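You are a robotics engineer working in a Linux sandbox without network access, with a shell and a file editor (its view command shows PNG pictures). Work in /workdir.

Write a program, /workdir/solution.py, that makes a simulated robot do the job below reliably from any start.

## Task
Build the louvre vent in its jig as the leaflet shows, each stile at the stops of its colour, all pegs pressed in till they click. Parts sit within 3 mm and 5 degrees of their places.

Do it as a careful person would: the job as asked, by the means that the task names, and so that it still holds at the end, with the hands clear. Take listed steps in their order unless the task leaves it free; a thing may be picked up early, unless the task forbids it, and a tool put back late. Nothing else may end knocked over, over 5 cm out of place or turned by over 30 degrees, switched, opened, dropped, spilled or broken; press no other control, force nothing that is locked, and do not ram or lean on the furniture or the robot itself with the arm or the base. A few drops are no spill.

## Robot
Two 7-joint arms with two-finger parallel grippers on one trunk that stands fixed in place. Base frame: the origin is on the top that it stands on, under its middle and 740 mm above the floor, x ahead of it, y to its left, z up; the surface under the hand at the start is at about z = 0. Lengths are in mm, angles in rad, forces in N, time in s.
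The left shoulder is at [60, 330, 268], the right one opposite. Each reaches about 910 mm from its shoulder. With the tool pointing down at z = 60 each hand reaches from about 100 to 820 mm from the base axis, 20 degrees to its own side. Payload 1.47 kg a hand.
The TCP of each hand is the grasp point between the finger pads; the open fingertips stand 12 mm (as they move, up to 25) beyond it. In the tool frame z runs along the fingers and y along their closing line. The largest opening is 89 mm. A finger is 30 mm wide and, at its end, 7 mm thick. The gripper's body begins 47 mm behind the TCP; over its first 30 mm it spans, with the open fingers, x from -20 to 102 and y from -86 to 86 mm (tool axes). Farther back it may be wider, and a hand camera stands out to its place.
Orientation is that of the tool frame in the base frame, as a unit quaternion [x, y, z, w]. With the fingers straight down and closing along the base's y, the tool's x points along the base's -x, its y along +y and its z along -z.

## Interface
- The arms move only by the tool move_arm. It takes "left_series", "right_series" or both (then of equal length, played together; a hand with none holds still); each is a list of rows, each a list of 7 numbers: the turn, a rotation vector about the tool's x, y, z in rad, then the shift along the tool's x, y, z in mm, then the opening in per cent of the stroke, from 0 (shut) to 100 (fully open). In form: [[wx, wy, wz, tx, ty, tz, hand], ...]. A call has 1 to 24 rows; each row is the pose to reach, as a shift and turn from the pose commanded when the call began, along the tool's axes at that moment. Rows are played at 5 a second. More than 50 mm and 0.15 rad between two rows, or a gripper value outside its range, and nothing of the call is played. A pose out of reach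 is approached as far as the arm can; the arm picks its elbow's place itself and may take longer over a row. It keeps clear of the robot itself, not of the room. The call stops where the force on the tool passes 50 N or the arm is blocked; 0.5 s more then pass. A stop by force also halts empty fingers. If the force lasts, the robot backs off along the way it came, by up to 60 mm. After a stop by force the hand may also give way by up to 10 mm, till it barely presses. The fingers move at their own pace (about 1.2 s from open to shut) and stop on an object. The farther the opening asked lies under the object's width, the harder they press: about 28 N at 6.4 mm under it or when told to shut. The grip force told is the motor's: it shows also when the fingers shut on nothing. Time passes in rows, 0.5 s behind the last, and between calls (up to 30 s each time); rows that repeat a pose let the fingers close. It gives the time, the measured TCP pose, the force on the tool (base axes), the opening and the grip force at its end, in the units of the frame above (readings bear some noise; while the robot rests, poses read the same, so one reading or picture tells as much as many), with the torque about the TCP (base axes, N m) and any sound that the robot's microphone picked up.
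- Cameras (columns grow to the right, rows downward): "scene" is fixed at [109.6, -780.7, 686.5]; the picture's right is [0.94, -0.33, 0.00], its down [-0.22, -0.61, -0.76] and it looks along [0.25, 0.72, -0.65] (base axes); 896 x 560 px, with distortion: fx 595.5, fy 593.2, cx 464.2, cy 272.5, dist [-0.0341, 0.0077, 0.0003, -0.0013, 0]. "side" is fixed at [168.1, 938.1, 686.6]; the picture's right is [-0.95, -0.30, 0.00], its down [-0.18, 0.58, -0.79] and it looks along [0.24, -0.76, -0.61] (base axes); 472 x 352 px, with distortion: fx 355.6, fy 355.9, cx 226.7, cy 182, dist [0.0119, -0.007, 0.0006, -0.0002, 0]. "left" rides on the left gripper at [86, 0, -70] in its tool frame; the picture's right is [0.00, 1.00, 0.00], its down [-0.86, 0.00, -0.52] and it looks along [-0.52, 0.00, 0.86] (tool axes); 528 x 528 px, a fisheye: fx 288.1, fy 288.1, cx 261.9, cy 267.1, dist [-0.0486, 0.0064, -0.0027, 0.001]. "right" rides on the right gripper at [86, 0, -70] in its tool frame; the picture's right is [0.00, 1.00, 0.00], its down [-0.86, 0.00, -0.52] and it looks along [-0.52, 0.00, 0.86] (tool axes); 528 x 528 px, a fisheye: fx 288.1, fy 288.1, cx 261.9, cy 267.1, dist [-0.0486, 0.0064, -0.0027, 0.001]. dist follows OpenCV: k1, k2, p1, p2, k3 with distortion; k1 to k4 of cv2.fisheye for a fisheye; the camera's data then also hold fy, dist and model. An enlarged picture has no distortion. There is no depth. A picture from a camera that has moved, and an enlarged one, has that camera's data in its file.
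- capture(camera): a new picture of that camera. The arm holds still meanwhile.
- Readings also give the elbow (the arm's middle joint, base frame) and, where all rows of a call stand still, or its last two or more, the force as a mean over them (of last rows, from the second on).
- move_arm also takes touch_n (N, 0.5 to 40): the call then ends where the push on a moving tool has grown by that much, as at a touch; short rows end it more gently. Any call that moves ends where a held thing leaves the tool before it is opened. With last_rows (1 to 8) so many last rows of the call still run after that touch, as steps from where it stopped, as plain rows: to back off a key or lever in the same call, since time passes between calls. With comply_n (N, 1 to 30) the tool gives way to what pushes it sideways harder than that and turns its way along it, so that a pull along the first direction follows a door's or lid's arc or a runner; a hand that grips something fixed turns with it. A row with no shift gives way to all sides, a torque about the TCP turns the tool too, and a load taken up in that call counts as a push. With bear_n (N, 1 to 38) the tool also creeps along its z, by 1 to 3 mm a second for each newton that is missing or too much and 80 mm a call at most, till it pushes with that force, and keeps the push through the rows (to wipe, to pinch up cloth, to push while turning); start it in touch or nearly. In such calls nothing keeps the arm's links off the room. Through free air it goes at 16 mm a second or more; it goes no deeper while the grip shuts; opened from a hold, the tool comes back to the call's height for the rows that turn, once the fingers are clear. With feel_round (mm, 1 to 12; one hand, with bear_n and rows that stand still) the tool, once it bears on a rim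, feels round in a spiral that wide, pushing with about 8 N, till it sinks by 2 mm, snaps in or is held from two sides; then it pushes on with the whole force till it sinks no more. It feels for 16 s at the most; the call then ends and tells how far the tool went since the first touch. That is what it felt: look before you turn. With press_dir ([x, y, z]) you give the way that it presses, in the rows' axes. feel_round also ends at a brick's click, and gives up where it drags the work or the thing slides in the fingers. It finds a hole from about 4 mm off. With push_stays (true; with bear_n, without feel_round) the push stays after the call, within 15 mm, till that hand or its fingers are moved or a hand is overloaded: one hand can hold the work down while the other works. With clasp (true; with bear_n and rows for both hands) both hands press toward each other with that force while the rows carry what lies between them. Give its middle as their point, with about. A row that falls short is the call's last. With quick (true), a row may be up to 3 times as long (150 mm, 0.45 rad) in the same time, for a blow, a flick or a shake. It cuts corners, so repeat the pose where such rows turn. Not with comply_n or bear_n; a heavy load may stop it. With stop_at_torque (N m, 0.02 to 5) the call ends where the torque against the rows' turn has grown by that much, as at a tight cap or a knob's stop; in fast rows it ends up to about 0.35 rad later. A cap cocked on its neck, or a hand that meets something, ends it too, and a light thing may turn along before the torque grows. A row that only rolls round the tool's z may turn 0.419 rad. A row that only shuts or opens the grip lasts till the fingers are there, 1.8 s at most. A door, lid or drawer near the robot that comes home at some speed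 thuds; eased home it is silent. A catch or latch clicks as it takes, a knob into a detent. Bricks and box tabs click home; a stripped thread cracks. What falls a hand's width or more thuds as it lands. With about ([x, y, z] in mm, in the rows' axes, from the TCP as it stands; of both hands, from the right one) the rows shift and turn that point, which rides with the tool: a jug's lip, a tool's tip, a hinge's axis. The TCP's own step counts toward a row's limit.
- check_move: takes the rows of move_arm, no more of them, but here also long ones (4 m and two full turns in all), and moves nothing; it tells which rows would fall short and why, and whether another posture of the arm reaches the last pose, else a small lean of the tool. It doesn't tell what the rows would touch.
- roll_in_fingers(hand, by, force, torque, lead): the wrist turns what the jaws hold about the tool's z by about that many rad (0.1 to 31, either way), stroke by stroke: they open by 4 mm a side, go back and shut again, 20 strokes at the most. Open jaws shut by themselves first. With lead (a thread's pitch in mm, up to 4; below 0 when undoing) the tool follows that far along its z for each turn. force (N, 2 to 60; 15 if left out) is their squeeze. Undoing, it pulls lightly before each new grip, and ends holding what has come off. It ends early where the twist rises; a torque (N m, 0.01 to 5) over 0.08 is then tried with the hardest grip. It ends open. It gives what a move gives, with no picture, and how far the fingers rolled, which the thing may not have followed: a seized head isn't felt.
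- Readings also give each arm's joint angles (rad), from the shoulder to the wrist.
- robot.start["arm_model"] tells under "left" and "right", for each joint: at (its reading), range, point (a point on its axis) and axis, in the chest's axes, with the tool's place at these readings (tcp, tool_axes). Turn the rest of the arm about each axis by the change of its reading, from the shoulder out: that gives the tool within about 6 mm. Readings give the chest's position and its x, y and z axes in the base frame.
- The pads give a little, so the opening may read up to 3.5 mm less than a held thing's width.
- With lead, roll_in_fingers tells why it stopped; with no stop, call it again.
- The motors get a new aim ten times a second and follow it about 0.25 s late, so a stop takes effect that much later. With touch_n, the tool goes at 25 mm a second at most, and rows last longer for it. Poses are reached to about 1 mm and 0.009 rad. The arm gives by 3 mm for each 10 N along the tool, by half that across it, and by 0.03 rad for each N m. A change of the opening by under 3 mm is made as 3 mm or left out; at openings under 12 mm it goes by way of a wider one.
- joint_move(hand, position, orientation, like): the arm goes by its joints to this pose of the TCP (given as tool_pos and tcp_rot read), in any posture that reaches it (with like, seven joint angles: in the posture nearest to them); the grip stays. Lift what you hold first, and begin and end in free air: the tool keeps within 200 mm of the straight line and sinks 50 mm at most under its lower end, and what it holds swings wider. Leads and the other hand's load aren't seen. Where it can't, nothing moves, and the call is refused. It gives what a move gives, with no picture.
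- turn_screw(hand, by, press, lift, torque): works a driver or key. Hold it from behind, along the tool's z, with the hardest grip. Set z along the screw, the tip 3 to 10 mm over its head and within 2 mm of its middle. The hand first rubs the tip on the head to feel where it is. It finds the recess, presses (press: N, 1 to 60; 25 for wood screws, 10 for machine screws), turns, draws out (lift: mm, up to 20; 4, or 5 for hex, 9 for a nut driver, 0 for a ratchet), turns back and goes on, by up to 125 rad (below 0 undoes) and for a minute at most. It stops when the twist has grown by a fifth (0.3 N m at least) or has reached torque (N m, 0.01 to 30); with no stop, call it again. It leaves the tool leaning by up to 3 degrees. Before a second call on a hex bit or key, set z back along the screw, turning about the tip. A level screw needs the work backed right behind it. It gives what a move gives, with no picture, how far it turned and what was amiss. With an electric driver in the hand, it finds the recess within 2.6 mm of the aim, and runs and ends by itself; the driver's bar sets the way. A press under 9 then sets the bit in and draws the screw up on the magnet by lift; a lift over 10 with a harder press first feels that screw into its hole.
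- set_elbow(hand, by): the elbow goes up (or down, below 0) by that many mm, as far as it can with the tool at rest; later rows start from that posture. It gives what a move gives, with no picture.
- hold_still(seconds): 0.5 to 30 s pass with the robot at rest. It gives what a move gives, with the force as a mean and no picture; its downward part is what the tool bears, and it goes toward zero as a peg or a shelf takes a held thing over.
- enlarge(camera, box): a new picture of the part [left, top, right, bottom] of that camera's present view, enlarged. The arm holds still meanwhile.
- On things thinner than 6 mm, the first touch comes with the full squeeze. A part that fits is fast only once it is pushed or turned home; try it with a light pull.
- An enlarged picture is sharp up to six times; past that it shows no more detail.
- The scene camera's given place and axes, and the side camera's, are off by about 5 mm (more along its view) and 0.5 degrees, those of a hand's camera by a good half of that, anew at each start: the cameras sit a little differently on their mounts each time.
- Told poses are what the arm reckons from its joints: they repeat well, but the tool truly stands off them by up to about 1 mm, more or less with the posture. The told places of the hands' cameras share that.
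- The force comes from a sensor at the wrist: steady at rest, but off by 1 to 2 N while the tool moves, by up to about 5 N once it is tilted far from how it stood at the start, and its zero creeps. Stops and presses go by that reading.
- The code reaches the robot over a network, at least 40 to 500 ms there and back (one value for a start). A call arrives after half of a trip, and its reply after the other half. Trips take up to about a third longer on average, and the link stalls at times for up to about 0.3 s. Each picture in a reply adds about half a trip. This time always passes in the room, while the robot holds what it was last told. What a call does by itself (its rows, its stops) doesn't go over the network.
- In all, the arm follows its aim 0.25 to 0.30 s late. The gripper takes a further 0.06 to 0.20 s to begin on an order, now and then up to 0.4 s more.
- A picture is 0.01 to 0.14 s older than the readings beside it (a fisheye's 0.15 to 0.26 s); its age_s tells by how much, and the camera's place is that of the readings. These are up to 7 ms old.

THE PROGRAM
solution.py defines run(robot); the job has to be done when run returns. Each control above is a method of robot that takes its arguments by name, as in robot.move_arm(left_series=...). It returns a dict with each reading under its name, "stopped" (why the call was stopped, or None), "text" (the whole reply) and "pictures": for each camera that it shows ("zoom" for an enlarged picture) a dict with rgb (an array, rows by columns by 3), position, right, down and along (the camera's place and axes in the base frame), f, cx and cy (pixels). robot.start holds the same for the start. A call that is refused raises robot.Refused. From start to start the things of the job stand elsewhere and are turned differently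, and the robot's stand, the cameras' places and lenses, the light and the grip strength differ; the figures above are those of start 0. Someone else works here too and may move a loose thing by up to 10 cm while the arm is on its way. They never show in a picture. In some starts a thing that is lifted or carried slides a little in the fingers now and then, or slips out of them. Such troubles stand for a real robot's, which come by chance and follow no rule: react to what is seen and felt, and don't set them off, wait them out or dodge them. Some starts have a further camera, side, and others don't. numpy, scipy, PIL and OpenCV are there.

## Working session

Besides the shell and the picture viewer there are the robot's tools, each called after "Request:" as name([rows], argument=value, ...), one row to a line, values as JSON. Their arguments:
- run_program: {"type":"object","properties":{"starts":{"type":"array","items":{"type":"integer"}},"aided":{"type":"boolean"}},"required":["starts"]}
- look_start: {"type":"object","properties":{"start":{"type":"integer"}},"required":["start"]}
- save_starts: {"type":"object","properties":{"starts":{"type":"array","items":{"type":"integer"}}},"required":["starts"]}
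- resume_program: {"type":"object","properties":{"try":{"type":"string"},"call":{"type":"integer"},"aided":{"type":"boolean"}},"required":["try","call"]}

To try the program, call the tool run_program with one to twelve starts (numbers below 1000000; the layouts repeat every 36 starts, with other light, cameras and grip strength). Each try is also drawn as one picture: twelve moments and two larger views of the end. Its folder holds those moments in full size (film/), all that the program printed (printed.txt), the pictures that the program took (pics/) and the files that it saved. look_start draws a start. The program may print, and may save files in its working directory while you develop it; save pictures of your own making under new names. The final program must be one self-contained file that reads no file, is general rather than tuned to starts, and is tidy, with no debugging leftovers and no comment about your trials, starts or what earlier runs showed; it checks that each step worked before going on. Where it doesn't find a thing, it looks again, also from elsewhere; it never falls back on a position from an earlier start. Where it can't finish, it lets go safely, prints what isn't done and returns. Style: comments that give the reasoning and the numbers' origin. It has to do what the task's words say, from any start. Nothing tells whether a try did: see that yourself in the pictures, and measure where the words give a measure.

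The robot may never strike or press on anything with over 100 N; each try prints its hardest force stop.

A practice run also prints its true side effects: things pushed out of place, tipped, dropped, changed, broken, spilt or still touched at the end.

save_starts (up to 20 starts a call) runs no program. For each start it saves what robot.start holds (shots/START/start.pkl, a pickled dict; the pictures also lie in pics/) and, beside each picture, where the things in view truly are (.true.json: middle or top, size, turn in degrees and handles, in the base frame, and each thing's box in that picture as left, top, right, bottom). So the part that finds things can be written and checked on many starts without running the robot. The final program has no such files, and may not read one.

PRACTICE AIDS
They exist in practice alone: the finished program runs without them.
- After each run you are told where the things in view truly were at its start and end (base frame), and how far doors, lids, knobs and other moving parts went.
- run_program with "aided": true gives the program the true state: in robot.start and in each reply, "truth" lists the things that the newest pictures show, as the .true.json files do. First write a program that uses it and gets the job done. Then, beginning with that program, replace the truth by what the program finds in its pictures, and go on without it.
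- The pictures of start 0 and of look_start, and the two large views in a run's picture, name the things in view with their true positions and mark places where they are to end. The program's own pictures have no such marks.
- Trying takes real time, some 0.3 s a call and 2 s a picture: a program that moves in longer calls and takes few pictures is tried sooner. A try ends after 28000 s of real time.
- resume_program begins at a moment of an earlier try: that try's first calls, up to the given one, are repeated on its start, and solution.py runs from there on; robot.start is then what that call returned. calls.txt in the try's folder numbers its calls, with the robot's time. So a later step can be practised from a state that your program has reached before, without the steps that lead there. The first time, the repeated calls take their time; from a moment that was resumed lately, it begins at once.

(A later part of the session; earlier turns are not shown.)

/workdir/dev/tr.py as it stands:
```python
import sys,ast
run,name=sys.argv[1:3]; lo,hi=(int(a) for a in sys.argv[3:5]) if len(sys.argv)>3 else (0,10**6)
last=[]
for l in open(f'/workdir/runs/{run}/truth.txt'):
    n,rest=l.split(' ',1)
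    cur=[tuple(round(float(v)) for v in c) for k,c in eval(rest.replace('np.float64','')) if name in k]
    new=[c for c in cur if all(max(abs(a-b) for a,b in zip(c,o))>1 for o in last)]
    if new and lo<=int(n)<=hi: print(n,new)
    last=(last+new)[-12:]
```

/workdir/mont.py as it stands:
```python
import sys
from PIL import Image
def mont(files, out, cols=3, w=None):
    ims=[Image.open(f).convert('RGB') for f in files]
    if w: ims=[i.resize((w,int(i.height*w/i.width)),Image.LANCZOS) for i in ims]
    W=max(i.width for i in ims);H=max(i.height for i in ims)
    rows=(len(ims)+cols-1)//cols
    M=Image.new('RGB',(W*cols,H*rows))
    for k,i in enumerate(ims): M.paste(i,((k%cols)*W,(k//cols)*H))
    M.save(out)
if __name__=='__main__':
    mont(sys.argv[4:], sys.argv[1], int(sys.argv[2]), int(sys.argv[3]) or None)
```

Request:
run_program(starts=[119,127,74,76,78,81,82,85,86,87,89,90], aided=true)

```text
start 119: the program ran to its end; ended at 1015 s after 703 calls; force stops 0; side effects: none; picture: runs/043_start119/film.png
truly, at the start (base frame, mm): red-marked stile middle [275.0, -539.0, 20.0], turned -4.0 degrees; lapped rail middle [255.0, -675.0, 20.0], turned -84.0 degrees; cover bead middle [330.0, 84.0, 6.0], turned -10.0 degrees; blue-marked stile middle [312.0, -603.0, 20.0], turned 1.0 degrees; lapped rail middle [396.0, -754.0, 20.0], turned 102.0 degrees; cover bead middle [285.0, 210.0, 6.0], turned -2.0 degrees; louvre slat middle [169.0, -11.0, 30.0], turned 92.0 degrees; louvre slat middle [178.0, -39.0, 30.0], turned 92.0 degrees; louvre slat middle [186.0, -68.0, 30.0], turned 92.0 degrees; louvre slat middle [195.0, -97.0, 30.0], turned 92.0 degrees; louvre slat middle [203.0, -126.0, 30.0], turned 92.0 degrees;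 corner peg middle [539.0, -55.0, 35.0], turned -88.0 degrees; button peg middle [442.0, -72.0, 6.0], turned 103.0 degrees; corner peg middle [540.0, -89.0, 35.0], turned -88.0 degrees; button peg middle [450.0, 12.0, 6.0], turned 54.0 degrees; corner peg middle [542.0, -123.0, 35.0], turned -88.0 degrees
truly, at the end (base frame, mm): red-marked stile middle [224.0, -336.0, 32.0], turned -90.0 degrees; lapped rail middle [315.0, -452.0, 32.0], turned -90.0 degrees; cover bead middle [223.0, -336.0, 58.0], turned -90.0 degrees; blue-marked stile middle [406.0, -334.0, 32.0], turned -90.0 degrees; lapped rail middle [315.0, -218.0, 32.0], turned 90.0 degrees; cover bead middle [406.0, -335.0, 58.0], turned 90.0 degrees; louvre slat middle [315.0, -407.0, 33.0], turned 90.0 degrees; louvre slat middle [315.0, -371.0, 33.0], turned 90.0 degrees; louvre slat middle [315.0, -335.0, 33.0], turned 90.0 degrees; louvre slat middle [315.0, -299.0, 33.0], turned 90.0 degrees; louvre slat middle [315.0, -263.0, 33.0], turned 90.0 degrees; corner peg middle [406.0, -217.0, 43.0], turned -79.0 degrees; button peg middle [406.0, -281.0, 57.0], turned -46.0 degrees; corner peg middle [223.0, -219.0, 43.0], turned 175.0 degrees; button peg middle [406.0, -389.0, 57.0], turned -18.0 degrees; corner peg middle [406.0, -451.0, 43.0], turned -120.0 degrees
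[703] end 30 button peg 1482s cpu 97s

start 127: the program ran to its end; ended at 1130 s after 777 calls; force stops 0; side effects: none; picture: runs/043_start127/film.png
truly, at the start (base frame, mm): red-marked stile middle [321.0, -526.0, 20.0], turned 2.0 degrees; lapped rail middle [305.0, -671.0, 20.0], turned -90.0 degrees; cover bead middle [445.0, 192.0, 6.0], turned 5.0 degrees; blue-marked stile middle [331.0, -600.0, 20.0], turned -8.0 degrees; lapped rail middle [295.0, -718.0, 20.0], turned 90.0 degrees; cover bead middle [326.0, 90.0, 6.0], turned -15.0 degrees; louvre slat middle [151.0, -12.0, 30.0], turned 98.0 degrees; louvre slat middle [162.0, -39.0, 30.0], turned 98.0 degrees; louvre slat middle [173.0, -67.0, 30.0], turned 98.0 degrees; louvre slat middle [185.0, -95.0, 30.0], turned 98.0 degrees; louvre slat middle [196.0, -123.0, 30.0], turned 98.0 degrees; corner peg middle [440.0, -38.0, 35.0], turned -73.0 degrees; button peg middle [374.0, -73.0, 6.0], turned -127.0 degrees; corner peg middle [450.0, -71.0, 35.0], turned -73.0 degrees; button peg middle [485.0, -60.0, 27.0], turned -73.0 degrees; corner peg middle [460.0, -103.0, 35.0], turned -73.0 degrees
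truly, at the end (base frame, mm): red-marked stile middle [224.0, -336.0, 32.0], turned -90.0 degrees; lapped rail middle [315.0, -452.0, 32.0], turned -90.0 degrees; cover bead middle [406.0, -335.0, 58.0], turned -90.0 degrees; blue-marked stile middle [406.0, -335.0, 32.0], turned -90.0 degrees; lapped rail middle [314.0, -218.0, 32.0], turned 90.0 degrees; cover bead middle [223.0, -336.0, 58.0], turned -90.0 degrees; louvre slat middle [315.0, -407.0, 33.0], turned 90.0 degrees; louvre slat middle [314.0, -371.0, 33.0], turned 90.0 degrees; louvre slat middle [314.0, -335.0, 33.0], turned 90.0 degrees; louvre slat middle [314.0, -299.0, 33.0], turned 90.0 degrees; louvre slat middle [315.0, -263.0, 33.0], turned 90.0 degrees; corner peg middle [405.0, -218.0, 43.0], turned -90.0 degrees; button peg middle [405.0, -281.0, 57.0], turned 12.0 degrees; corner peg middle [224.0, -219.0, 43.0], turned -121.0 degrees; button peg middle [405.0, -389.0, 57.0], turned -122.0 degrees; corner peg middle [406.0, -452.0, 43.0], turned -124.0 degrees
[390] rail: the rail slipped out of the fingers
[677] button peg: the button peg did not click
[777] end 30 button peg 1710s cpu 150s

start 74: the program ran to its end; ended at 1181 s after 879 calls; force stops 0; side effects: none; picture: runs/043_start74/film.png
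truly, at the start (base frame, mm): red-marked stile middle [330.0, -199.0, 20.0], turned 1.0 degrees; lapped rail middle [438.0, -358.0, 20.0], turned -88.0 degrees; cover bead middle [373.0, 414.0, 6.0], turned 4.0 degrees; blue-marked stile middle [308.0, -280.0, 20.0], turned -1.0 degrees; lapped rail middle [334.0, -436.0, 20.0], turned -90.0 degrees; cover bead middle [180.0, 499.0, 6.0], turned -113.0 degrees; louvre slat middle [255.0, 330.0, 30.0], turned 88.0 degrees; louvre slat middle [262.0, 301.0, 30.0], turned 88.0 degrees; louvre slat middle [269.0, 271.0, 30.0], turned 88.0 degrees; louvre slat middle [275.0, 242.0, 30.0], turned 88.0 degrees; louvre slat middle [282.0, 213.0, 30.0], turned 88.0 degrees; corner peg middle [472.0, 331.0, 35.0], turned -90.0 degrees; button peg middle [384.0, 290.0, 6.0], turned -149.0 degrees; corner peg middle [472.0, 297.0, 35.0], turned -90.0 degrees; button peg middle [575.0, 204.0, 6.0], turned -28.0 degrees; corner peg middle [472.0, 263.0, 35.0], turned -90.0 degrees
truly, at the end (base frame, mm): red-marked stile middle [274.0, 16.0, 32.0], turned -90.0 degrees; lapped rail middle [365.0, -102.0, 32.0], turned -90.0 degrees; cover bead middle [274.0, 16.0, 58.0], turned -90.0 degrees; blue-marked stile middle [456.0, 16.0, 32.0], turned -90.0 degrees; lapped rail middle [364.0, 132.0, 32.0], turned -90.0 degrees; cover bead middle [456.0, 15.0, 58.0], turned 90.0 degrees; louvre slat middle [366.0, -57.0, 33.0], turned 90.0 degrees; louvre slat middle [365.0, -21.0, 33.0], turned 90.0 degrees; louvre slat middle [366.0, 15.0, 33.0], turned 90.0 degrees; louvre slat middle [364.0, 51.0, 33.0], turned 90.0 degrees; louvre slat middle [365.0, 87.0, 33.0], turned 90.0 degrees; corner peg middle [455.0, 133.0, 43.0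], turned -120.0 degrees; button peg middle [273.0, -38.0, 57.0], turned -11.0 degrees; corner peg middle [273.0, 132.0, 43.0], turned -149.0 degrees; button peg middle [456.0, 70.0, 57.0], turned 50.0 degrees; corner peg middle [456.0, -101.0, 43.0], turned -150.0 degrees
[459] corner peg: the corner peg slipped out of the fingers
[829] button peg: the button peg had to be drawn into the open
[879] end 30 button peg 1722s cpu 165s

start 76: the program ran to its end; ended at 1145 s after 833 calls; force stops 0; side effects: none; picture: runs/043_start76/film.png
truly, at the start (base frame, mm): red-marked stile middle [336.0, -202.0, 20.0], turned 0.0 degrees; lapped rail middle [313.0, -346.0, 20.0], turned -84.0 degrees; cover bead middle [348.0, 389.0, 6.0], turned -5.0 degrees; blue-marked stile middle [422.0, -267.0, 20.0], turned -7.0 degrees; lapped rail middle [413.0, -445.0, 20.0], turned 93.0 degrees; cover bead middle [368.0, 480.0, 6.0], turned 18.0 degrees; louvre slat middle [329.0, 323.0, 30.0], turned 75.0 degrees; louvre slat middle [328.0, 293.0, 30.0], turned 75.0 degrees; louvre slat middle [328.0, 263.0, 30.0], turned 75.0 degrees; louvre slat middle [328.0, 233.0, 30.0], turned 75.0 degrees; louvre slat middle [327.0, 203.0, 30.0], turned 75.0 degrees; corner peg middle [472.0, 331.0, 35.0], turned -90.0 degrees; button peg middle [565.0, 368.0, 6.0], turned 15.0 degrees; corner peg middle [472.0, 297.0, 35.0], turned -90.0 degrees; button peg middle [537.0, 296.0, 8.0], turned 170.0 degrees; corner peg middle [472.0, 263.0, 35.0], turned -90.0 degrees
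truly, at the end (base frame, mm): red-marked stile middle [274.0, 15.0, 32.0], turned -90.0 degrees; lapped rail middle [365.0, -102.0, 32.0], turned -90.0 degrees; cover bead middle [274.0, 15.0, 58.0], turned -90.0 degrees; blue-marked stile middle [456.0, 16.0, 32.0], turned -90.0 degrees; lapped rail middle [365.0, 132.0, 32.0], turned 90.0 degrees; cover bead middle [456.0, 16.0, 58.0], turned -90.0 degrees; louvre slat middle [365.0, -57.0, 33.0], turned 90.0 degrees; louvre slat middle [366.0, -21.0, 33.0], turned 90.0 degrees; louvre slat middle [366.0, 15.0, 33.0], turned 90.0 degrees; louvre slat middle [365.0, 51.0, 33.0], turned 90.0 degrees; louvre slat middle [366.0, 87.0, 33.0], turned 90.0 degrees; corner peg middle [456.0, 133.0, 43.0], turned -120.0 degrees; button peg middle [456.0, 70.0, 57.0], turned -110.0 degrees; corner peg middle [273.0, 132.0, 43.0], turned -149.0 degrees; button peg middle [456.0, -39.0, 57.0], turned 110.0 degrees; corner peg middle [456.0, -102.0, 43.0], turned -150.0 degrees
[147] blue stile: the blue stile did not come between the fingers
[726] button peg: the button peg had to be drawn into the open
[745] button peg: the button peg had to be drawn into the open
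[764] button peg: the button peg had to be drawn into the open
[833] end 30 button peg 1664s cpu 195s

start 78: the program ran to its end; ended at 1209 s after 855 calls; force stops 0; side effects: none; picture: runs/043_start78/film.png
truly, at the start (base frame, mm): red-marked stile middle [345.0, -180.0, 20.0], turned -6.0 degrees; lapped rail middle [355.0, -321.0, 20.0], turned -90.0 degrees; cover bead middle [298.0, 410.0, 6.0], turned 0.0 degrees; blue-marked stile middle [310.0, -267.0, 20.0], turned 3.0 degrees; lapped rail middle [344.0, -392.0, 20.0], turned -79.0 degrees; cover bead middle [545.0, 433.0, 6.0], turned 170.0 degrees; louvre slat middle [236.0, 333.0, 30.0], turned 100.0 degrees; louvre slat middle [248.0, 306.0, 30.0], turned 100.0 degrees; louvre slat middle [261.0, 279.0, 30.0], turned 100.0 degrees; louvre slat middle [273.0, 251.0, 30.0], turned 100.0 degrees; louvre slat middle [285.0, 224.0, 30.0], turned 100.0 degrees; corner peg middle [472.0, 331.0, 35.0], turned -90.0 degrees; button peg middle [386.0, 269.0, 6.0], turned -139.0 degrees; corner peg middle [472.0, 297.0, 35.0], turned -90.0 degrees; button peg middle [614.0, 236.0, 6.0], turned -26.0 degrees; corner peg middle [472.0, 263.0, 35.0], turned -90.0 degrees
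truly, at the end (base frame, mm): red-marked stile middle [274.0, 15.0, 32.0], turned -90.0 degrees; lapped rail middle [365.0, -102.0, 32.0], turned -90.0 degrees; cover bead middle [274.0, 15.0, 58.0], turned -90.0 degrees; blue-marked stile middle [456.0, 16.0, 32.0], turned -90.0 degrees; lapped rail middle [365.0, 132.0, 32.0], turned -90.0 degrees; cover bead middle [456.0, 15.0, 58.0], turned 90.0 degrees; louvre slat middle [365.0, -57.0, 33.0], turned 90.0 degrees; louvre slat middle [364.0, -21.0, 33.0], turned 90.0 degrees; louvre slat middle [366.0, 15.0, 33.0], turned 90.0 degrees; louvre slat middle [365.0, 51.0, 33.0], turned 90.0 degrees; louvre slat middle [364.0, 87.0, 33.0], turned 90.0 degrees; corner peg middle [456.0, 133.0, 43.0], turned -120.0 degrees; button peg middle [274.0, -38.0, 57.0], turned -11.0 degrees; corner peg middle [274.0, 132.0, 43.0], turned -149.0 degrees; button peg middle [456.0, -38.0, 57.0], turned -139.0 degrees; corner peg middle [455.0, -101.0, 43.0], turned -151.0 degrees
[125] red stile: the red stile slipped out of the fingers
[365] slat 5: the slat slipped out of the fingers
[455] rail: the rail slipped out of the fingers
[855] end 30 button peg 1718s cpu 188s

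start 81: the program ran to its end; ended at 1089 s after 800 calls; force stops 1, the hardest at 50 N; side effects: none; picture: runs/043_start81/film.png
truly, at the start (base frame, mm): red-marked stile middle [361.0, -179.0, 20.0], turned 0.0 degrees; lapped rail middle [318.0, -307.0, 20.0], turned -97.0 degrees; cover bead middle [361.0, 396.0, 6.0], turned 2.0 degrees; blue-marked stile middle [341.0, -238.0, 20.0], turned -4.0 degrees; lapped rail middle [428.0, -425.0, 20.0], turned -127.0 degrees; cover bead middle [245.0, 468.0, 6.0], turned -10.0 degrees; louvre slat middle [353.0, 327.0, 30.0], turned 73.0 degrees; louvre slat middle [351.0, 297.0, 30.0], turned 73.0 degrees; louvre slat middle [350.0, 267.0, 30.0], turned 73.0 degrees; louvre slat middle [348.0, 237.0, 30.0], turned 73.0 degrees; louvre slat middle [347.0, 207.0, 30.0], turned 73.0 degrees; corner peg middle [472.0, 336.0, 35.0], turned -89.0 degrees; button peg middle [542.0, 389.0, 6.0], turned 31.0 degrees; corner peg middle [472.0, 302.0, 35.0], turned -89.0 degrees; button peg middle [697.0, 229.0, 6.0], turned 59.0 degrees; corner peg middle [473.0, 268.0, 35.0], turned -89.0 degrees
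truly, at the end (base frame, mm): red-marked stile middle [274.0, 16.0, 32.0], turned -90.0 degrees; lapped rail middle [365.0, -102.0, 32.0], turned -90.0 degrees; cover bead middle [274.0, 15.0, 58.0], turned -90.0 degrees; blue-marked stile middle [456.0, 15.0, 32.0], turned -90.0 degrees; lapped rail middle [365.0, 132.0, 32.0], turned -90.0 degrees; cover bead middle [456.0, 15.0, 58.0], turned -90.0 degrees; louvre slat middle [366.0, -57.0, 33.0], turned 90.0 degrees; louvre slat middle [364.0, -21.0, 33.0], turned 90.0 degrees; louvre slat middle [365.0, 15.0, 33.0], turned 90.0 degrees; louvre slat middle [365.0, 51.0, 33.0], turned 90.0 degrees; louvre slat middle [364.0, 87.0, 33.0], turned 90.0 degrees; corner peg middle [456.0, 132.0, 43.0], turned -120.0 degrees; button peg middle [456.0, -39.0, 57.0], turned -139.0 degrees; corner peg middle [274.0, 133.0, 43.0], turned -148.0 degrees; button peg middle [456.0, 69.0, 57.0], turned -108.0 degrees; corner peg middle [456.0, -102.0, 43.0], turned -147.0 degrees
[800] end 30 button peg 1521s cpu 111s

start 82: the program ran to its end; ended at 1148 s after 850 calls; force stops 0; side effects: none; picture: runs/043_start82/film.png
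truly, at the start (base frame, mm): red-marked stile middle [390.0, -201.0, 20.0], turned 0.0 degrees; lapped rail middle [447.0, -453.0, 20.0], turned -100.0 degrees; cover bead middle [359.0, 413.0, 6.0], turned -5.0 degrees; blue-marked stile middle [377.0, -270.0, 20.0], turned 9.0 degrees; lapped rail middle [391.0, -356.0, 20.0], turned -91.0 degrees; cover bead middle [435.0, 549.0, 6.0], turned 155.0 degrees; louvre slat middle [296.0, 329.0, 30.0], turned 78.0 degrees; louvre slat middle [298.0, 299.0, 30.0], turned 78.0 degrees; louvre slat middle [299.0, 269.0, 30.0], turned 78.0 degrees; louvre slat middle [300.0, 239.0, 30.0], turned 78.0 degrees; louvre slat middle [301.0, 209.0, 30.0], turned 78.0 degrees; corner peg middle [461.0, 336.0, 35.0], turned -104.0 degrees; button peg middle [639.0, 330.0, 6.0], turned -77.0 degrees; corner peg middle [453.0, 303.0, 35.0], turned -104.0 degrees; button peg middle [632.0, 255.0, 6.0], turned -34.0 degrees; corner peg middle [444.0, 270.0, 35.0], turned -104.0 degrees
truly, at the end (base frame, mm): red-marked stile middle [274.0, 15.0, 32.0], turned -90.0 degrees; lapped rail middle [365.0, 132.0, 32.0], turned -90.0 degrees; cover bead middle [274.0, 15.0, 58.0], turned -90.0 degrees; blue-marked stile middle [456.0, 15.0, 32.0], turned -90.0 degrees; lapped rail middle [365.0, -102.0, 32.0], turned -90.0 degrees; cover bead middle [456.0, 15.0, 58.0], turned 90.0 degrees; louvre slat middle [365.0, -57.0, 33.0], turned 90.0 degrees; louvre slat middle [365.0, -21.0, 33.0], turned 90.0 degrees; louvre slat middle [364.0, 15.0, 33.0], turned 90.0 degrees; louvre slat middle [365.0, 51.0, 33.0], turned 90.0 degrees; louvre slat middle [365.0, 87.0, 33.0], turned 90.0 degrees; corner peg middle [456.0, 133.0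, 43.0], turned -122.0 degrees; button peg middle [455.0, -38.0, 57.0], turned -140.0 degrees; corner peg middle [274.0, 132.0, 43.0], turned -170.0 degrees; button peg middle [456.0, 69.0, 57.0], turned -111.0 degrees; corner peg middle [455.0, -102.0, 43.0], turned -151.0 degrees
[328] slat 4: the slat slipped out of the fingers
[398] slat 5: the slat slipped out of the fingers
[850] end 30 button peg 1658s cpu 158s

start 85: the program ran to its end; ended at 1267 s after 829 calls; force stops 0; side effects: none; picture: runs/043_start85/film.png
truly, at the start (base frame, mm): red-marked stile middle [289.0, -180.0, 20.0], turned -3.0 degrees; lapped rail middle [404.0, -323.0, 20.0], turned -96.0 degrees; cover bead middle [301.0, 404.0, 6.0], turned 0.0 degrees; blue-marked stile middle [358.0, -245.0, 20.0], turned -4.0 degrees; lapped rail middle [258.0, -428.0, 20.0], turned 75.0 degrees; cover bead middle [385.0, 520.0, 6.0], turned 37.0 degrees; louvre slat middle [346.0, 328.0, 30.0], turned 77.0 degrees; louvre slat middle [346.0, 298.0, 30.0], turned 77.0 degrees; louvre slat middle [347.0, 268.0, 30.0], turned 77.0 degrees; louvre slat middle [347.0, 238.0, 30.0], turned 77.0 degrees; louvre slat middle [348.0, 208.0, 30.0], turned 77.0 degrees; corner peg middle [472.0, 331.0, 35.0], turned -90.0 degrees; button peg middle [496.0, 394.0, 6.0], turned -46.0 degrees; corner peg middle [472.0, 297.0, 35.0], turned -90.0 degrees; button peg middle [615.0, 244.0, 6.0], turned -38.0 degrees; corner peg middle [472.0, 263.0, 35.0], turned -90.0 degrees
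truly, at the end (base frame, mm): red-marked stile middle [274.0, 15.0, 32.0], turned -90.0 degrees; lapped rail middle [365.0, -102.0, 32.0], turned -90.0 degrees; cover bead middle [274.0, 14.0, 58.0], turned -90.0 degrees; blue-marked stile middle [456.0, 15.0, 32.0], turned -90.0 degrees; lapped rail middle [365.0, 132.0, 32.0], turned -90.0 degrees; cover bead middle [456.0, 15.0, 58.0], turned -90.0 degrees; louvre slat middle [365.0, -57.0, 33.0], turned 90.0 degrees; louvre slat middle [366.0, -21.0, 33.0], turned 90.0 degrees; louvre slat middle [366.0, 15.0, 33.0], turned 90.0 degrees; louvre slat middle [365.0, 51.0, 33.0], turned 90.0 degrees; louvre slat middle [365.0, 87.0, 33.0], turned 90.0 degrees; corner peg middle [456.0, 132.0, 43.0], turned -120.0 degrees; button peg middle [456.0, -39.0, 57.0], turned -161.0 degrees; corner peg middle [274.0, 132.0, 43.0], turned -151.0 degrees; button peg middle [456.0, 69.0, 57.0], turned -108.0 degrees; corner peg middle [456.0, -102.0, 43.0], turned -151.0 degrees
[168] blue stile: the blue stile did not come between the fingers
[829] end 30 button peg 1693s cpu 150s

start 86: the program ran to its end; ended at 1080 s after 774 calls; force stops 1, the hardest at 50 N; side effects: none; picture: runs/043_start86/film.png
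truly, at the start (base frame, mm): red-marked stile middle [245.0, -136.0, 20.0], turned 172.0 degrees; lapped rail middle [264.0, -422.0, 20.0], turned 83.0 degrees; cover bead middle [366.0, 461.0, 6.0], turned 6.0 degrees; blue-marked stile middle [330.0, -246.0, 20.0], turned 1.0 degrees; lapped rail middle [311.0, -343.0, 20.0], turned -90.0 degrees; cover bead middle [415.0, 540.0, 6.0], turned 174.0 degrees; louvre slat middle [294.0, 386.0, 30.0], turned 83.0 degrees; louvre slat middle [298.0, 356.0, 30.0], turned 83.0 degrees; louvre slat middle [302.0, 327.0, 30.0], turned 83.0 degrees; louvre slat middle [305.0, 297.0, 30.0], turned 83.0 degrees; louvre slat middle [309.0, 267.0, 30.0], turned 83.0 degrees; corner peg middle [472.0, 381.0, 35.0], turned -90.0 degrees; button peg middle [607.0, 354.0, 6.0], turned -150.0 degrees; corner peg middle [472.0, 347.0, 35.0], turned -90.0 degrees; button peg middle [423.0, 343.0, 6.0], turned -54.0 degrees; corner peg middle [472.0, 313.0, 35.0], turned -90.0 degrees
truly, at the end (base frame, mm): red-marked stile middle [274.0, 65.0, 32.0], turned -90.0 degrees; lapped rail middle [365.0, 182.0, 32.0], turned -90.0 degrees; cover bead middle [274.0, 65.0, 58.0], turned -90.0 degrees; blue-marked stile middle [456.0, 65.0, 32.0], turned -90.0 degrees; lapped rail middle [365.0, -52.0, 32.0], turned -90.0 degrees; cover bead middle [456.0, 65.0, 58.0], turned 90.0 degrees; louvre slat middle [364.0, -7.0, 33.0], turned 90.0 degrees; louvre slat middle [364.0, 29.0, 33.0], turned 90.0 degrees; louvre slat middle [364.0, 65.0, 33.0], turned 90.0 degrees; louvre slat middle [365.0, 101.0, 33.0], turned 90.0 degrees; louvre slat middle [364.0, 137.0, 33.0], turned 90.0 degrees; corner peg middle [456.0, 183.0, 43.0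], turned -120.0 degrees; button peg middle [456.0, 11.0, 57.0], turned 44.0 degrees; corner peg middle [273.0, 182.0, 43.0], turned -120.0 degrees; button peg middle [273.0, 119.0, 57.0], turned -50.0 degrees; corner peg middle [456.0, -52.0, 43.0], turned -150.0 degrees
[199] slat 2: the slat slipped out of the fingers
[774] end 30 button peg 1540s cpu 128s

start 87: the program ran to its end; ended at 1205 s after 802 calls; force stops 0; side effects: none; picture: runs/043_start87/film.png
truly, at the start (base frame, mm): red-marked stile middle [303.0, -174.0, 20.0], turned 2.0 degrees; lapped rail middle [392.0, -337.0, 20.0], turned -92.0 degrees; cover bead middle [327.0, 397.0, 6.0], turned 2.0 degrees; blue-marked stile middle [309.0, -250.0, 20.0], turned -10.0 degrees; lapped rail middle [416.0, -444.0, 20.0], turned -121.0 degrees; cover bead middle [219.0, 510.0, 6.0], turned 6.0 degrees; louvre slat middle [277.0, 336.0, 30.0], turned 84.0 degrees; louvre slat middle [282.0, 306.0, 30.0], turned 84.0 degrees; louvre slat middle [286.0, 276.0, 30.0], turned 84.0 degrees; louvre slat middle [290.0, 247.0, 30.0], turned 84.0 degrees; louvre slat middle [295.0, 217.0, 30.0], turned 84.0 degrees; corner peg middle [472.0, 331.0, 35.0], turned -90.0 degrees; button peg middle [403.0, 333.0, 6.0], turned 137.0 degrees; corner peg middle [472.0, 297.0, 35.0], turned -90.0 degrees; button peg middle [600.0, 263.0, 6.0], turned 4.0 degrees; corner peg middle [472.0, 263.0, 35.0], turned -90.0 degrees
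truly, at the end (base frame, mm): red-marked stile middle [274.0, 16.0, 32.0], turned -90.0 degrees; lapped rail middle [365.0, -101.0, 32.0], turned -90.0 degrees; cover bead middle [274.0, 15.0, 58.0], turned -90.0 degrees; blue-marked stile middle [456.0, 16.0, 32.0], turned -90.0 degrees; lapped rail middle [365.0, 132.0, 32.0], turned -90.0 degrees; cover bead middle [456.0, 16.0, 58.0], turned -90.0 degrees; louvre slat middle [366.0, -57.0, 33.0], turned 90.0 degrees; louvre slat middle [366.0, -21.0, 33.0], turned 90.0 degrees; louvre slat middle [366.0, 15.0, 33.0], turned 90.0 degrees; louvre slat middle [365.0, 51.0, 33.0], turned 90.0 degrees; louvre slat middle [365.0, 87.0, 33.0], turned 90.0 degrees; corner peg middle [456.0, 133.0, 43.0], turned -120.0 degrees; button peg middle [456.0, -38.0, 57.0], turned -163.0 degrees; corner peg middle [274.0, 132.0, 43.0], turned -150.0 degrees; button peg middle [456.0, 70.0, 57.0], turned -132.0 degrees; corner peg middle [456.0, -101.0, 43.0], turned -149.0 degrees
[802] end 30 button peg 1643s cpu 111s

start 89: the program ran to its end; ended at 1190 s after 864 calls; force stops 0; side effects: none; picture: runs/043_start89/film.png
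truly, at the start (base frame, mm): red-marked stile middle [268.0, -191.0, 20.0], turned -2.0 degrees; lapped rail middle [346.0, -314.0, 20.0], turned -86.0 degrees; cover bead middle [373.0, 411.0, 6.0], turned 172.0 degrees; blue-marked stile middle [331.0, -254.0, 20.0], turned 1.0 degrees; lapped rail middle [284.0, -418.0, 20.0], turned -104.0 degrees; cover bead middle [351.0, 545.0, 6.0], turned -2.0 degrees; louvre slat middle [254.0, 327.0, 30.0], turned 79.0 degrees; louvre slat middle [256.0, 297.0, 30.0], turned 79.0 degrees; louvre slat middle [257.0, 267.0, 30.0], turned 79.0 degrees; louvre slat middle [259.0, 237.0, 30.0], turned 79.0 degrees; louvre slat middle [260.0, 207.0, 30.0], turned 79.0 degrees; corner peg middle [472.0, 331.0, 35.0], turned -90.0 degrees; button peg middle [393.0, 297.0, 6.0], turned 23.0 degrees; corner peg middle [472.0, 297.0, 35.0], turned -90.0 degrees; button peg middle [596.0, 341.0, 6.0], turned 159.0 degrees; corner peg middle [472.0, 263.0, 35.0], turned -90.0 degrees
truly, at the end (base frame, mm): red-marked stile middle [274.0, 15.0, 32.0], turned -90.0 degrees; lapped rail middle [365.0, -102.0, 32.0], turned -90.0 degrees; cover bead middle [274.0, 15.0, 58.0], turned 90.0 degrees; blue-marked stile middle [456.0, 16.0, 32.0], turned -90.0 degrees; lapped rail middle [364.0, 132.0, 32.0], turned 90.0 degrees; cover bead middle [456.0, 15.0, 58.0], turned -90.0 degrees; louvre slat middle [365.0, -57.0, 33.0], turned 90.0 degrees; louvre slat middle [365.0, -21.0, 33.0], turned 90.0 degrees; louvre slat middle [365.0, 15.0, 33.0], turned 90.0 degrees; louvre slat middle [365.0, 51.0, 33.0], turned 90.0 degrees; louvre slat middle [365.0, 87.0, 33.0], turned 90.0 degrees; corner peg middle [455.0, 133.0, 43.0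], turned -119.0 degrees; button peg middle [274.0, -38.0, 57.0], turned 10.0 degrees; corner peg middle [274.0, 132.0, 43.0], turned -151.0 degrees; button peg middle [456.0, 70.0, 57.0], turned -132.0 degrees; corner peg middle [456.0, -101.0, 43.0], turned -150.0 degrees
[709] button peg: it found no way there; nothing moved
[864] end 30 button peg 1647s cpu 114s

start 90: the program ran to its end; ended at 1244 s after 841 calls; force stops 0; side effects: none; picture: runs/043_start90/film.png
truly, at the start (base frame, mm): red-marked stile middle [378.0, -190.0, 20.0], turned -3.0 degrees; lapped rail middle [435.0, -327.0, 20.0], turned -97.0 degrees; cover bead middle [389.0, 430.0, 6.0], turned 7.0 degrees; blue-marked stile middle [380.0, -263.0, 20.0], turned 179.0 degrees; lapped rail middle [320.0, -436.0, 20.0], turned 118.0 degrees; cover bead middle [339.0, 529.0, 6.0], turned -5.0 degrees; louvre slat middle [271.0, 340.0, 30.0], turned 69.0 degrees; louvre slat middle [268.0, 311.0, 30.0], turned 69.0 degrees; louvre slat middle [265.0, 281.0, 30.0], turned 69.0 degrees; louvre slat middle [261.0, 251.0, 30.0], turned 69.0 degrees; louvre slat middle [258.0, 221.0, 30.0], turned 69.0 degrees; corner peg middle [402.0, 306.0, 35.0], turned -88.0 degrees; button peg middle [626.0, 273.0, 6.0], turned 34.0 degrees; corner peg middle [403.0, 272.0, 35.0], turned -88.0 degrees; button peg middle [496.0, 364.0, 6.0], turned 61.0 degrees; corner peg middle [404.0, 238.0, 35.0], turned -88.0 degrees
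truly, at the end (base frame, mm): red-marked stile middle [274.0, 15.0, 32.0], turned -90.0 degrees; lapped rail middle [365.0, -102.0, 32.0], turned -90.0 degrees; cover bead middle [274.0, 15.0, 58.0], turned -90.0 degrees; blue-marked stile middle [456.0, 16.0, 32.0], turned -90.0 degrees; lapped rail middle [365.0, 132.0, 32.0], turned -90.0 degrees; cover bead middle [542.0, 47.0, 6.0], turned -81.0 degrees; louvre slat middle [365.0, -57.0, 33.0], turned 90.0 degrees; louvre slat middle [364.0, -21.0, 33.0], turned 90.0 degrees; louvre slat middle [364.0, 15.0, 33.0], turned 90.0 degrees; louvre slat middle [365.0, 51.0, 33.0], turned 90.0 degrees; louvre slat middle [365.0, 87.0, 33.0], turned 90.0 degrees; corner peg middle [455.0, 133.0, 43.0], turned -120.0 degrees; button peg middle [455.0, 70.0, 57.0], turned -131.0 degrees; corner peg middle [274.0, 132.0, 43.0], turned -124.0 degrees; button peg middle [455.0, -39.0, 57.0], turned -140.0 degrees; corner peg middle [456.0, -101.0, 43.0], turned -150.0 degrees
[841] end 30 button peg 1657s cpu 102s
```

```bash
cd /workdir && ls runs/043_start90 | tail -60 | tr '\n' ' '; echo; awk '$1+0>=620' runs/043_start90/log.txt | head -3; grep -n "bead" runs/043_start90/notes.txt | tail -30 | cut -c1-200
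```

```text
o0645_take.jpg o0660_take.jpg o0662_take.jpg o0672_held.jpg o0678_freed.jpg o0689_bead.jpg o0696_take.jpg o0698_take.jpg o0712_take.jpg o0714_take.jpg o0724_held.jpg o0730_freed.jpg o0741_bead.jpg o0747_take.jpg o0749_take.jpg o0763_take.jpg o0765_take.jpg o0773_held.jpg o0785_freed.jpg o0796_bead.jpg o0802_take.jpg o0804_take.jpg o0812_held.jpg o0818_freed.jpg pics printed.txt solution.py state00_0.pkl state01_2.pkl state02_78.pkl state03_82.pkl state04_113.pkl state05_135.pkl state06_164.pkl state07_208.pkl state08_242.pkl state09_287.pkl state10_334.pkl state11_399.pkl state12_420.pkl state13_443.pkl state14_474.pkl state15_495.pkl state16_515.pkl state17_535.pkl state18_543.pkl state19_559.pkl state20_567.pkl state21_585.pkl state22_607.pkl state23_632.pkl state24_678.pkl state25_685.pkl state26_730.pkl state27_737.pkl state28_785.pkl state29_792.pkl state30_818.pkl state31_836.pkl truth.txt 
620 check_move left {'left_series': 4} 1.0s every row is in reach
621 move_arm left {'left_series': 7} 2.6s 875.9 [381.1 345.2 141.4] [ 0.2  0.2 -0.5] 32.0 [ 0.05 -0.39 -0.1   2.69 -0.04  0.83 -0.64] None
622 move_arm left {'left_series': 4} 1.9s 877.5 [415.5 198.4 141.2] [ 0.3  0.2 -0.7] 32.0 [ 0.27 -0.18  0.08  2.5   0.01  0.81 -0.7 ] None
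21:[100] cand cover bead [ 23.53 415.57   5.81] 0.89 1.00 1.00
22:[100] cand cover bead [-26.14 513.38   5.91] 0.86 1.00 1.00
221:[585] ===== 21 cover bead 1065s
223:[591] confirm cover bead left 0.95 <[-0.  -0.3 -0.1] [ 0.5 -0.9  0. ]>
225:[593] confirm cover bead left 0.91 <[-0.   0.1  0. ] [-0.3  0.2 -0.7]>
231:[607] inspect cover bead 0.83 <[-0.4 -0.4 -0.1] [0.1 0.9 0.3]> 1.34
232:[607] ===== 22 cover bead 1104s
234:[615] confirm cover bead left 0.95 <[0.  0.1 0. ] [-0.5 -0.2 -0.6]>
236:[617] confirm cover bead left 0.91 <[-0.1 -0.2  0. ] [ 0.2  0.1 -0.4]>
242:[632] inspect cover bead 0.83 <[-0.1  0.2  0.2] [ 0.1  0.3 -0.4]> 1.04
244:[636] bead 0.83 <[-0.   0.  -0.3] [-0.1  0.9  0. ]> <[-0.3 -0.  -0.1] [0.3 0.8 0.4]>
245:[636]       true-est bead [-0.8 -0.6  0. ]
259:[689] bead 0.77 <[-0.   0.  -0.1] [-0.3 -0.8 -0. ]> <[-0.   0.  -0.3] [-0.1  0.9  0. ]>
260:[689]       true-est bead [-0.6 -0.3 -0.6]
274:[741] bead 0.57 <[-0.  -0.  -0.3] [1.3 0.7 0. ]> <[   0.3    0.3 -179.8] [-0.  -0.4 -0.4]>
296:[796] bead 0.58 <[-0.  -0.  -0.6] [-2.6  0.7  0. ]> <[-0.  -0.  -0.3] [1.3 0.7 0. ]>
```

View /workdir/runs/043_start90/film.png

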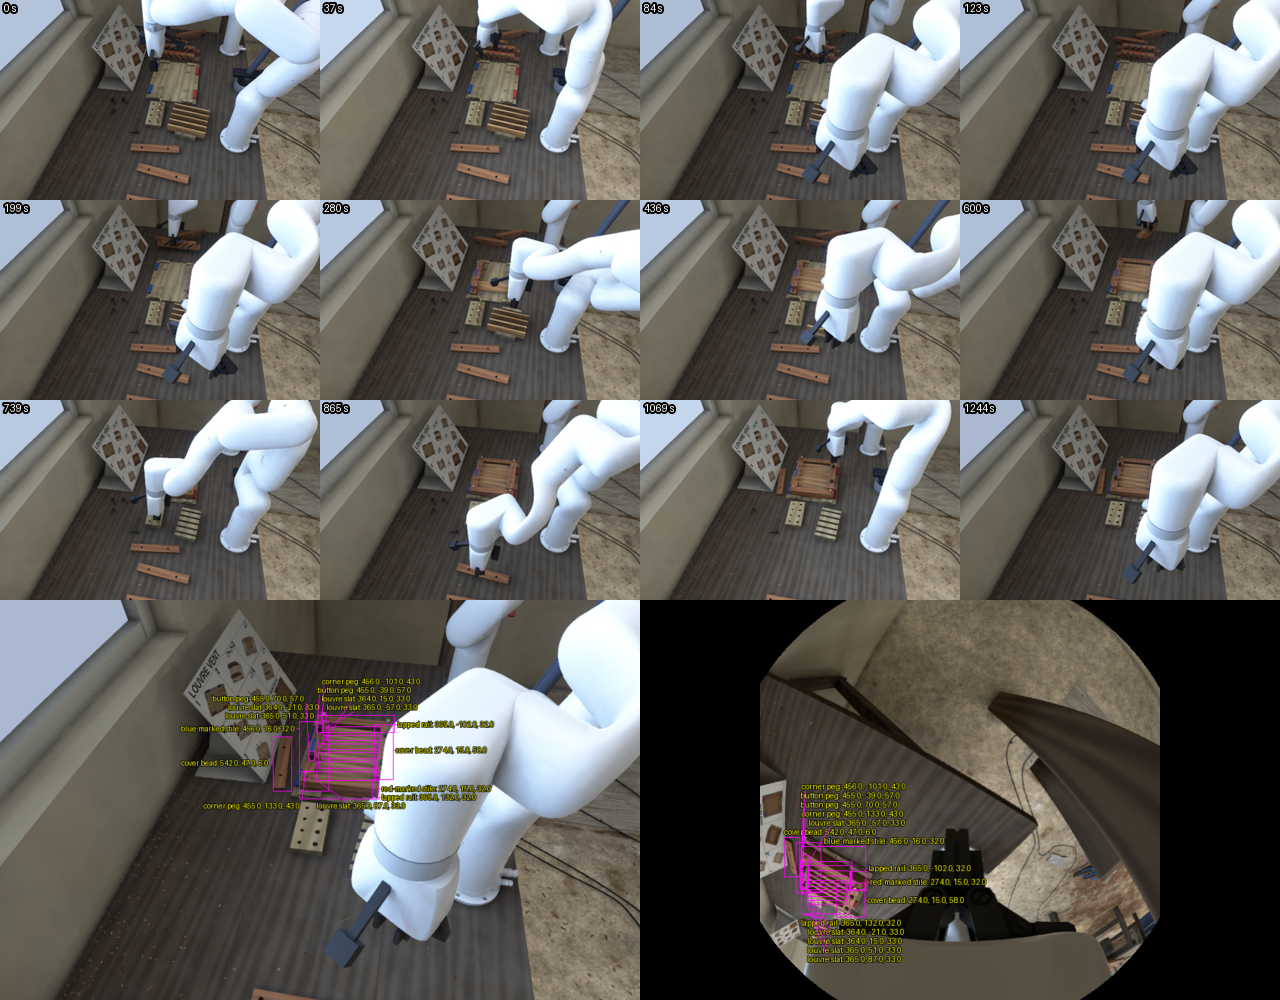

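```bash
cd /workdir && sed -n 232,300p runs/043_start90/notes.txt | cut -c1-170; python3 dev/tr.py 043_start90 bead 620 800 | cut -c1-200 | head -40
```

```text
[607] ===== 22 cover bead 1104s
[609] take <[  0. 180.   0.] [-0.   0.  26.3]> (np.float64(32.0), np.float64(46.0), np.float64(0.0), 0)
[615] confirm cover bead left 0.95 <[0.  0.1 0. ] [-0.5 -0.2 -0.6]>
[615]       true-est take [-1.1 -0.1 -0.8]
[617] confirm cover bead left 0.91 <[-0.1 -0.2  0. ] [ 0.2  0.1 -0.4]>
[617]       true-est take [-0.9  0.1 -0.4]
[625] held 0.86 <[ 0.  -0.2  0.1] [ 1.6 -0.6 -0.1]>
[625]       true-est held [-0.2 -1.2 -0. ]
[627] in <[0.4 0.1 0.2] [ 0.3  0.3 -0.7]> [ 0.4 -0.2  1.6]
[632]       true-est inspect [-0.3 -0.8 -0.7]
[632] inspect cover bead 0.83 <[-0.1  0.2  0.2] [ 0.1  0.3 -0.4]> 1.04
[632] ===== 23 button peg 1148s
[636] bead 0.83 <[-0.   0.  -0.3] [-0.1  0.9  0. ]> <[-0.3 -0.  -0.1] [0.3 0.8 0.4]>
[636]       true-est bead [-0.8 -0.6  0. ]
[638] take <[-103.1   -0.  -147.5] [-23.6  -0.   22.8]> (np.float64(16.0), np.float64(26.0), 2.2, 2)
[643] confirm button peg left 0.67 <[ 0.1  1.7 -0. ] [-0.3 -0.2 -1.1]>
[645] confirm button peg left 0.66 <[-0.   0.1  0. ] [ 0.8 -0.1 -0.5]>
[656] take <[ -0.1 150.1   0. ] [-17.6  -0.   47.1]> (np.float64(16.0), np.float64(26.0), 0.0, 0)
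[660] confirm button peg left 0.67 <[-0.3  1.3  0.1] [ 1.5 -0.1  0.2]>
[662] confirm button peg left 0.62 <[0.  0.6 0. ] [-0.5 -0.2  0.2]>
[672] held 0.72 <[ 0.8 -0.3  0. ] [0.8 0.  0.1]>
[672] holder 0.71 <[-0. -0. -0.] [-0.1 -0.1 -0.1]>
[674] in 17.51 <[ 0.1 -0.3  0.2] [  0.3   0.9 -17.5]> [-0.8  0.6  1.9] [-0.62 -0.23  0.  ]
[678] ===== 24 button peg 1261s
[683] touch <[ 0.3  0.  -0. ] [ 0.3  0.3 -5.8]> [ 0.3  0.2 -0.3]
[684] press <[-0.1 -0.1 -0. ] [-0.1 -0.9  1.7]> [-0.5 -0.1 18.8] 1
[685] ===== 25 button peg 1290s
[689] bead 0.77 <[-0.   0.  -0.1] [-0.3 -0.8 -0. ]> <[-0.   0.  -0.3] [-0.1  0.9  0. ]>
[689]       true-est bead [-0.6 -0.3 -0.6]
[691] take <[-0.1 84.3  0.1] [-21.7  -0.   28.3]> (np.float64(16.0), np.float64(26.0), 1.2, 2)
[696] confirm button peg left 0.61 <[ 0.  -0.2  0. ] [-0.5  0.6 -0.5]>
[698] confirm button peg left 0.70 <[ 0.2 -0.5 -0. ] [ 0.7 -0.1  0.7]>
[708] take <[ -0.1 150.2   0. ] [-17.6  -0.   47.1]> (np.float64(16.0), np.float64(26.0), 0.0, 0)
[712] confirm button peg left 0.68 <[ 0.9  1.3 -0.1] [ 1.6 -1.  -1. ]>
[714] confirm button peg left 0.62 <[0.  0.5 0. ] [-0.8  0.2  0.2]>
[724] held 0.78 <[ 0.5 -0.2 -0. ] [-0.5  0.4  0.4]>
[724] holder 0.66 <[-0.1 -0.  -0. ] [ 0.8  0.  -0. ]>
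[726] in 17.54 <[-0.1 -0.1 -0.1] [ -1.1   0.2 -17.7]> [0.  1.1 3.3] [ 0.41 -0.33  0.  ]
[730] ===== 26 button peg 1404s
[735] touch <[ 0.  -0.  -0.1] [ 0.6  0.3 -6.3]> [ 0.3  0.1 -0.3]
[736] press <[-0.2  0.  -0. ] [0.8 0.2 0.9]> [-0.7  1.3 21.7] 1
[737] ===== 27 button peg 1424s
[741] bead 0.57 <[-0.  -0.  -0.3] [1.3 0.7 0. ]> <[   0.3    0.3 -179.8] [-0.  -0.4 -0.4]>
[743] take <[  0.5 100.   -0.5] [-17.1   0.2  34.4]> (np.float64(16.0), np.float64(26.0), 0.0, 2)
[747] confirm button peg left 0.62 <[ 0.9 -1.2 -0.8] [-0.5  0.2  0.3]>
[747]       true-est take [-0.7  0.4 -1.2]
[749] confirm button peg left 0.69 <[0.1 0.  0. ] [0.  0.1 0.1]>
[749]       true-est take [-0.8  0.5 -1.2]
[759] take <[  0.8 148.7  -0.2] [-18.1   0.2  46.7]> (np.float64(16.0), np.float64(26.0), 0.0, 0)
[763] confirm button peg left 0.69 <[ 0.9 -0.1 -1. ] [ 2.2 -0.1 -0.8]>
[763]       true-est take [-0.3 -0.4  0.2]
[765] confirm button peg left 0.63 <[-0.   0.6 -0. ] [-0.5  0.1  0.5]>
[765]       true-est take [ 0.1 -0.7 -0.3]
[773] held 0.84 <[-0.  -0.3 -0. ] [ 1.6 -0.3  0.6]>
[773] holder 0.20 <[ 0.  -0.   0.5] [-0.4 -0.6  0.1]>
[773]       true-est held [-0.9 -0.9 -1.2]
[775] in 16.25 <[-0.3 -0.1 -0. ] [  0.1   0.3 -12.5]> [-0.7  0.9  0.7] [-0.45  0.53  0.  ]
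[778] in 16.25 <[ 0.2 -0.  -0.1] [  1.1   1.7 -12.5]> [-0.8  0.6  0.4] [-0.62  2.05 -0.48]
[781] in 16.25 <[ 0.1 -0.1 -0.1] [  3.4   1.4 -16.7]> [-0.6  1.   2.8] [ 0.29  3.6  -0.48]
[785]       true-est freed [-0.8  0.  -0.3]
[785] ===== 28 button peg 1540s
[790] touch <[ 0.3 -0.2  0.1] [ 0.4  0.2 -8.5]> [ 0.5  0.3 -0.7]
[791] press <[ 0.4 -0.1  0.3] [ 1.2 -0.5  1.7]> [-1.8  1.5 22.3] 1
[792] ===== 29 button peg 1561s
[796] bead 0.58 <[-0.  -0.  -0.6] [-2.6  0.7  0. ]> <[-0.  -0.  -0.3] [1.3 0.7 0. ]>
[798] take <[ -0.7 141.1   0.2] [-19.4  -0.2  44.9]> (np.float64(16.0), np.float64(26.0), np.float64(1.4975963792754858), 0)
[802] confirm button peg left 0.70 <[-0.2 -0.1  0.8] [ 0.5 -0.   0.4]>
[802]       true-est take [-0.1 -0.5  0.3]
[804] confirm button peg left 0.64 <[0.  0.9 0. ] [-1.1  0.2  0.5]>
621 [(381, 345, 120)]
622 [(415, 199, 120)]
623 [(457, 17, 121)]
624 [(457, 15, 69)]
626 [(456, 14, 64)]
627 [(456, 14, 58)]
728 [(542, 47, 6)]
```

```bash
cd /workdir/runs/043_start90 && ls o06[3-9]*  o07* | tr '\n' ' '; python3 ../../mont.py /tmp/m.png 3 500 o0632* o0636* o0672* o0689* o0741* o0796*
```

```text
o0632_inspect.jpg o0636_bead.jpg o0643_take.jpg o0645_take.jpg o0660_take.jpg o0662_take.jpg o0672_held.jpg o0678_freed.jpg o0689_bead.jpg o0696_take.jpg o0698_take.jpg o0712_take.jpg o0714_take.jpg o0724_held.jpg o0730_freed.jpg o0741_bead.jpg o0747_take.jpg o0749_take.jpg o0763_take.jpg o0765_take.jpg o0773_held.jpg o0785_freed.jpg o0796_bead.jpg 
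```

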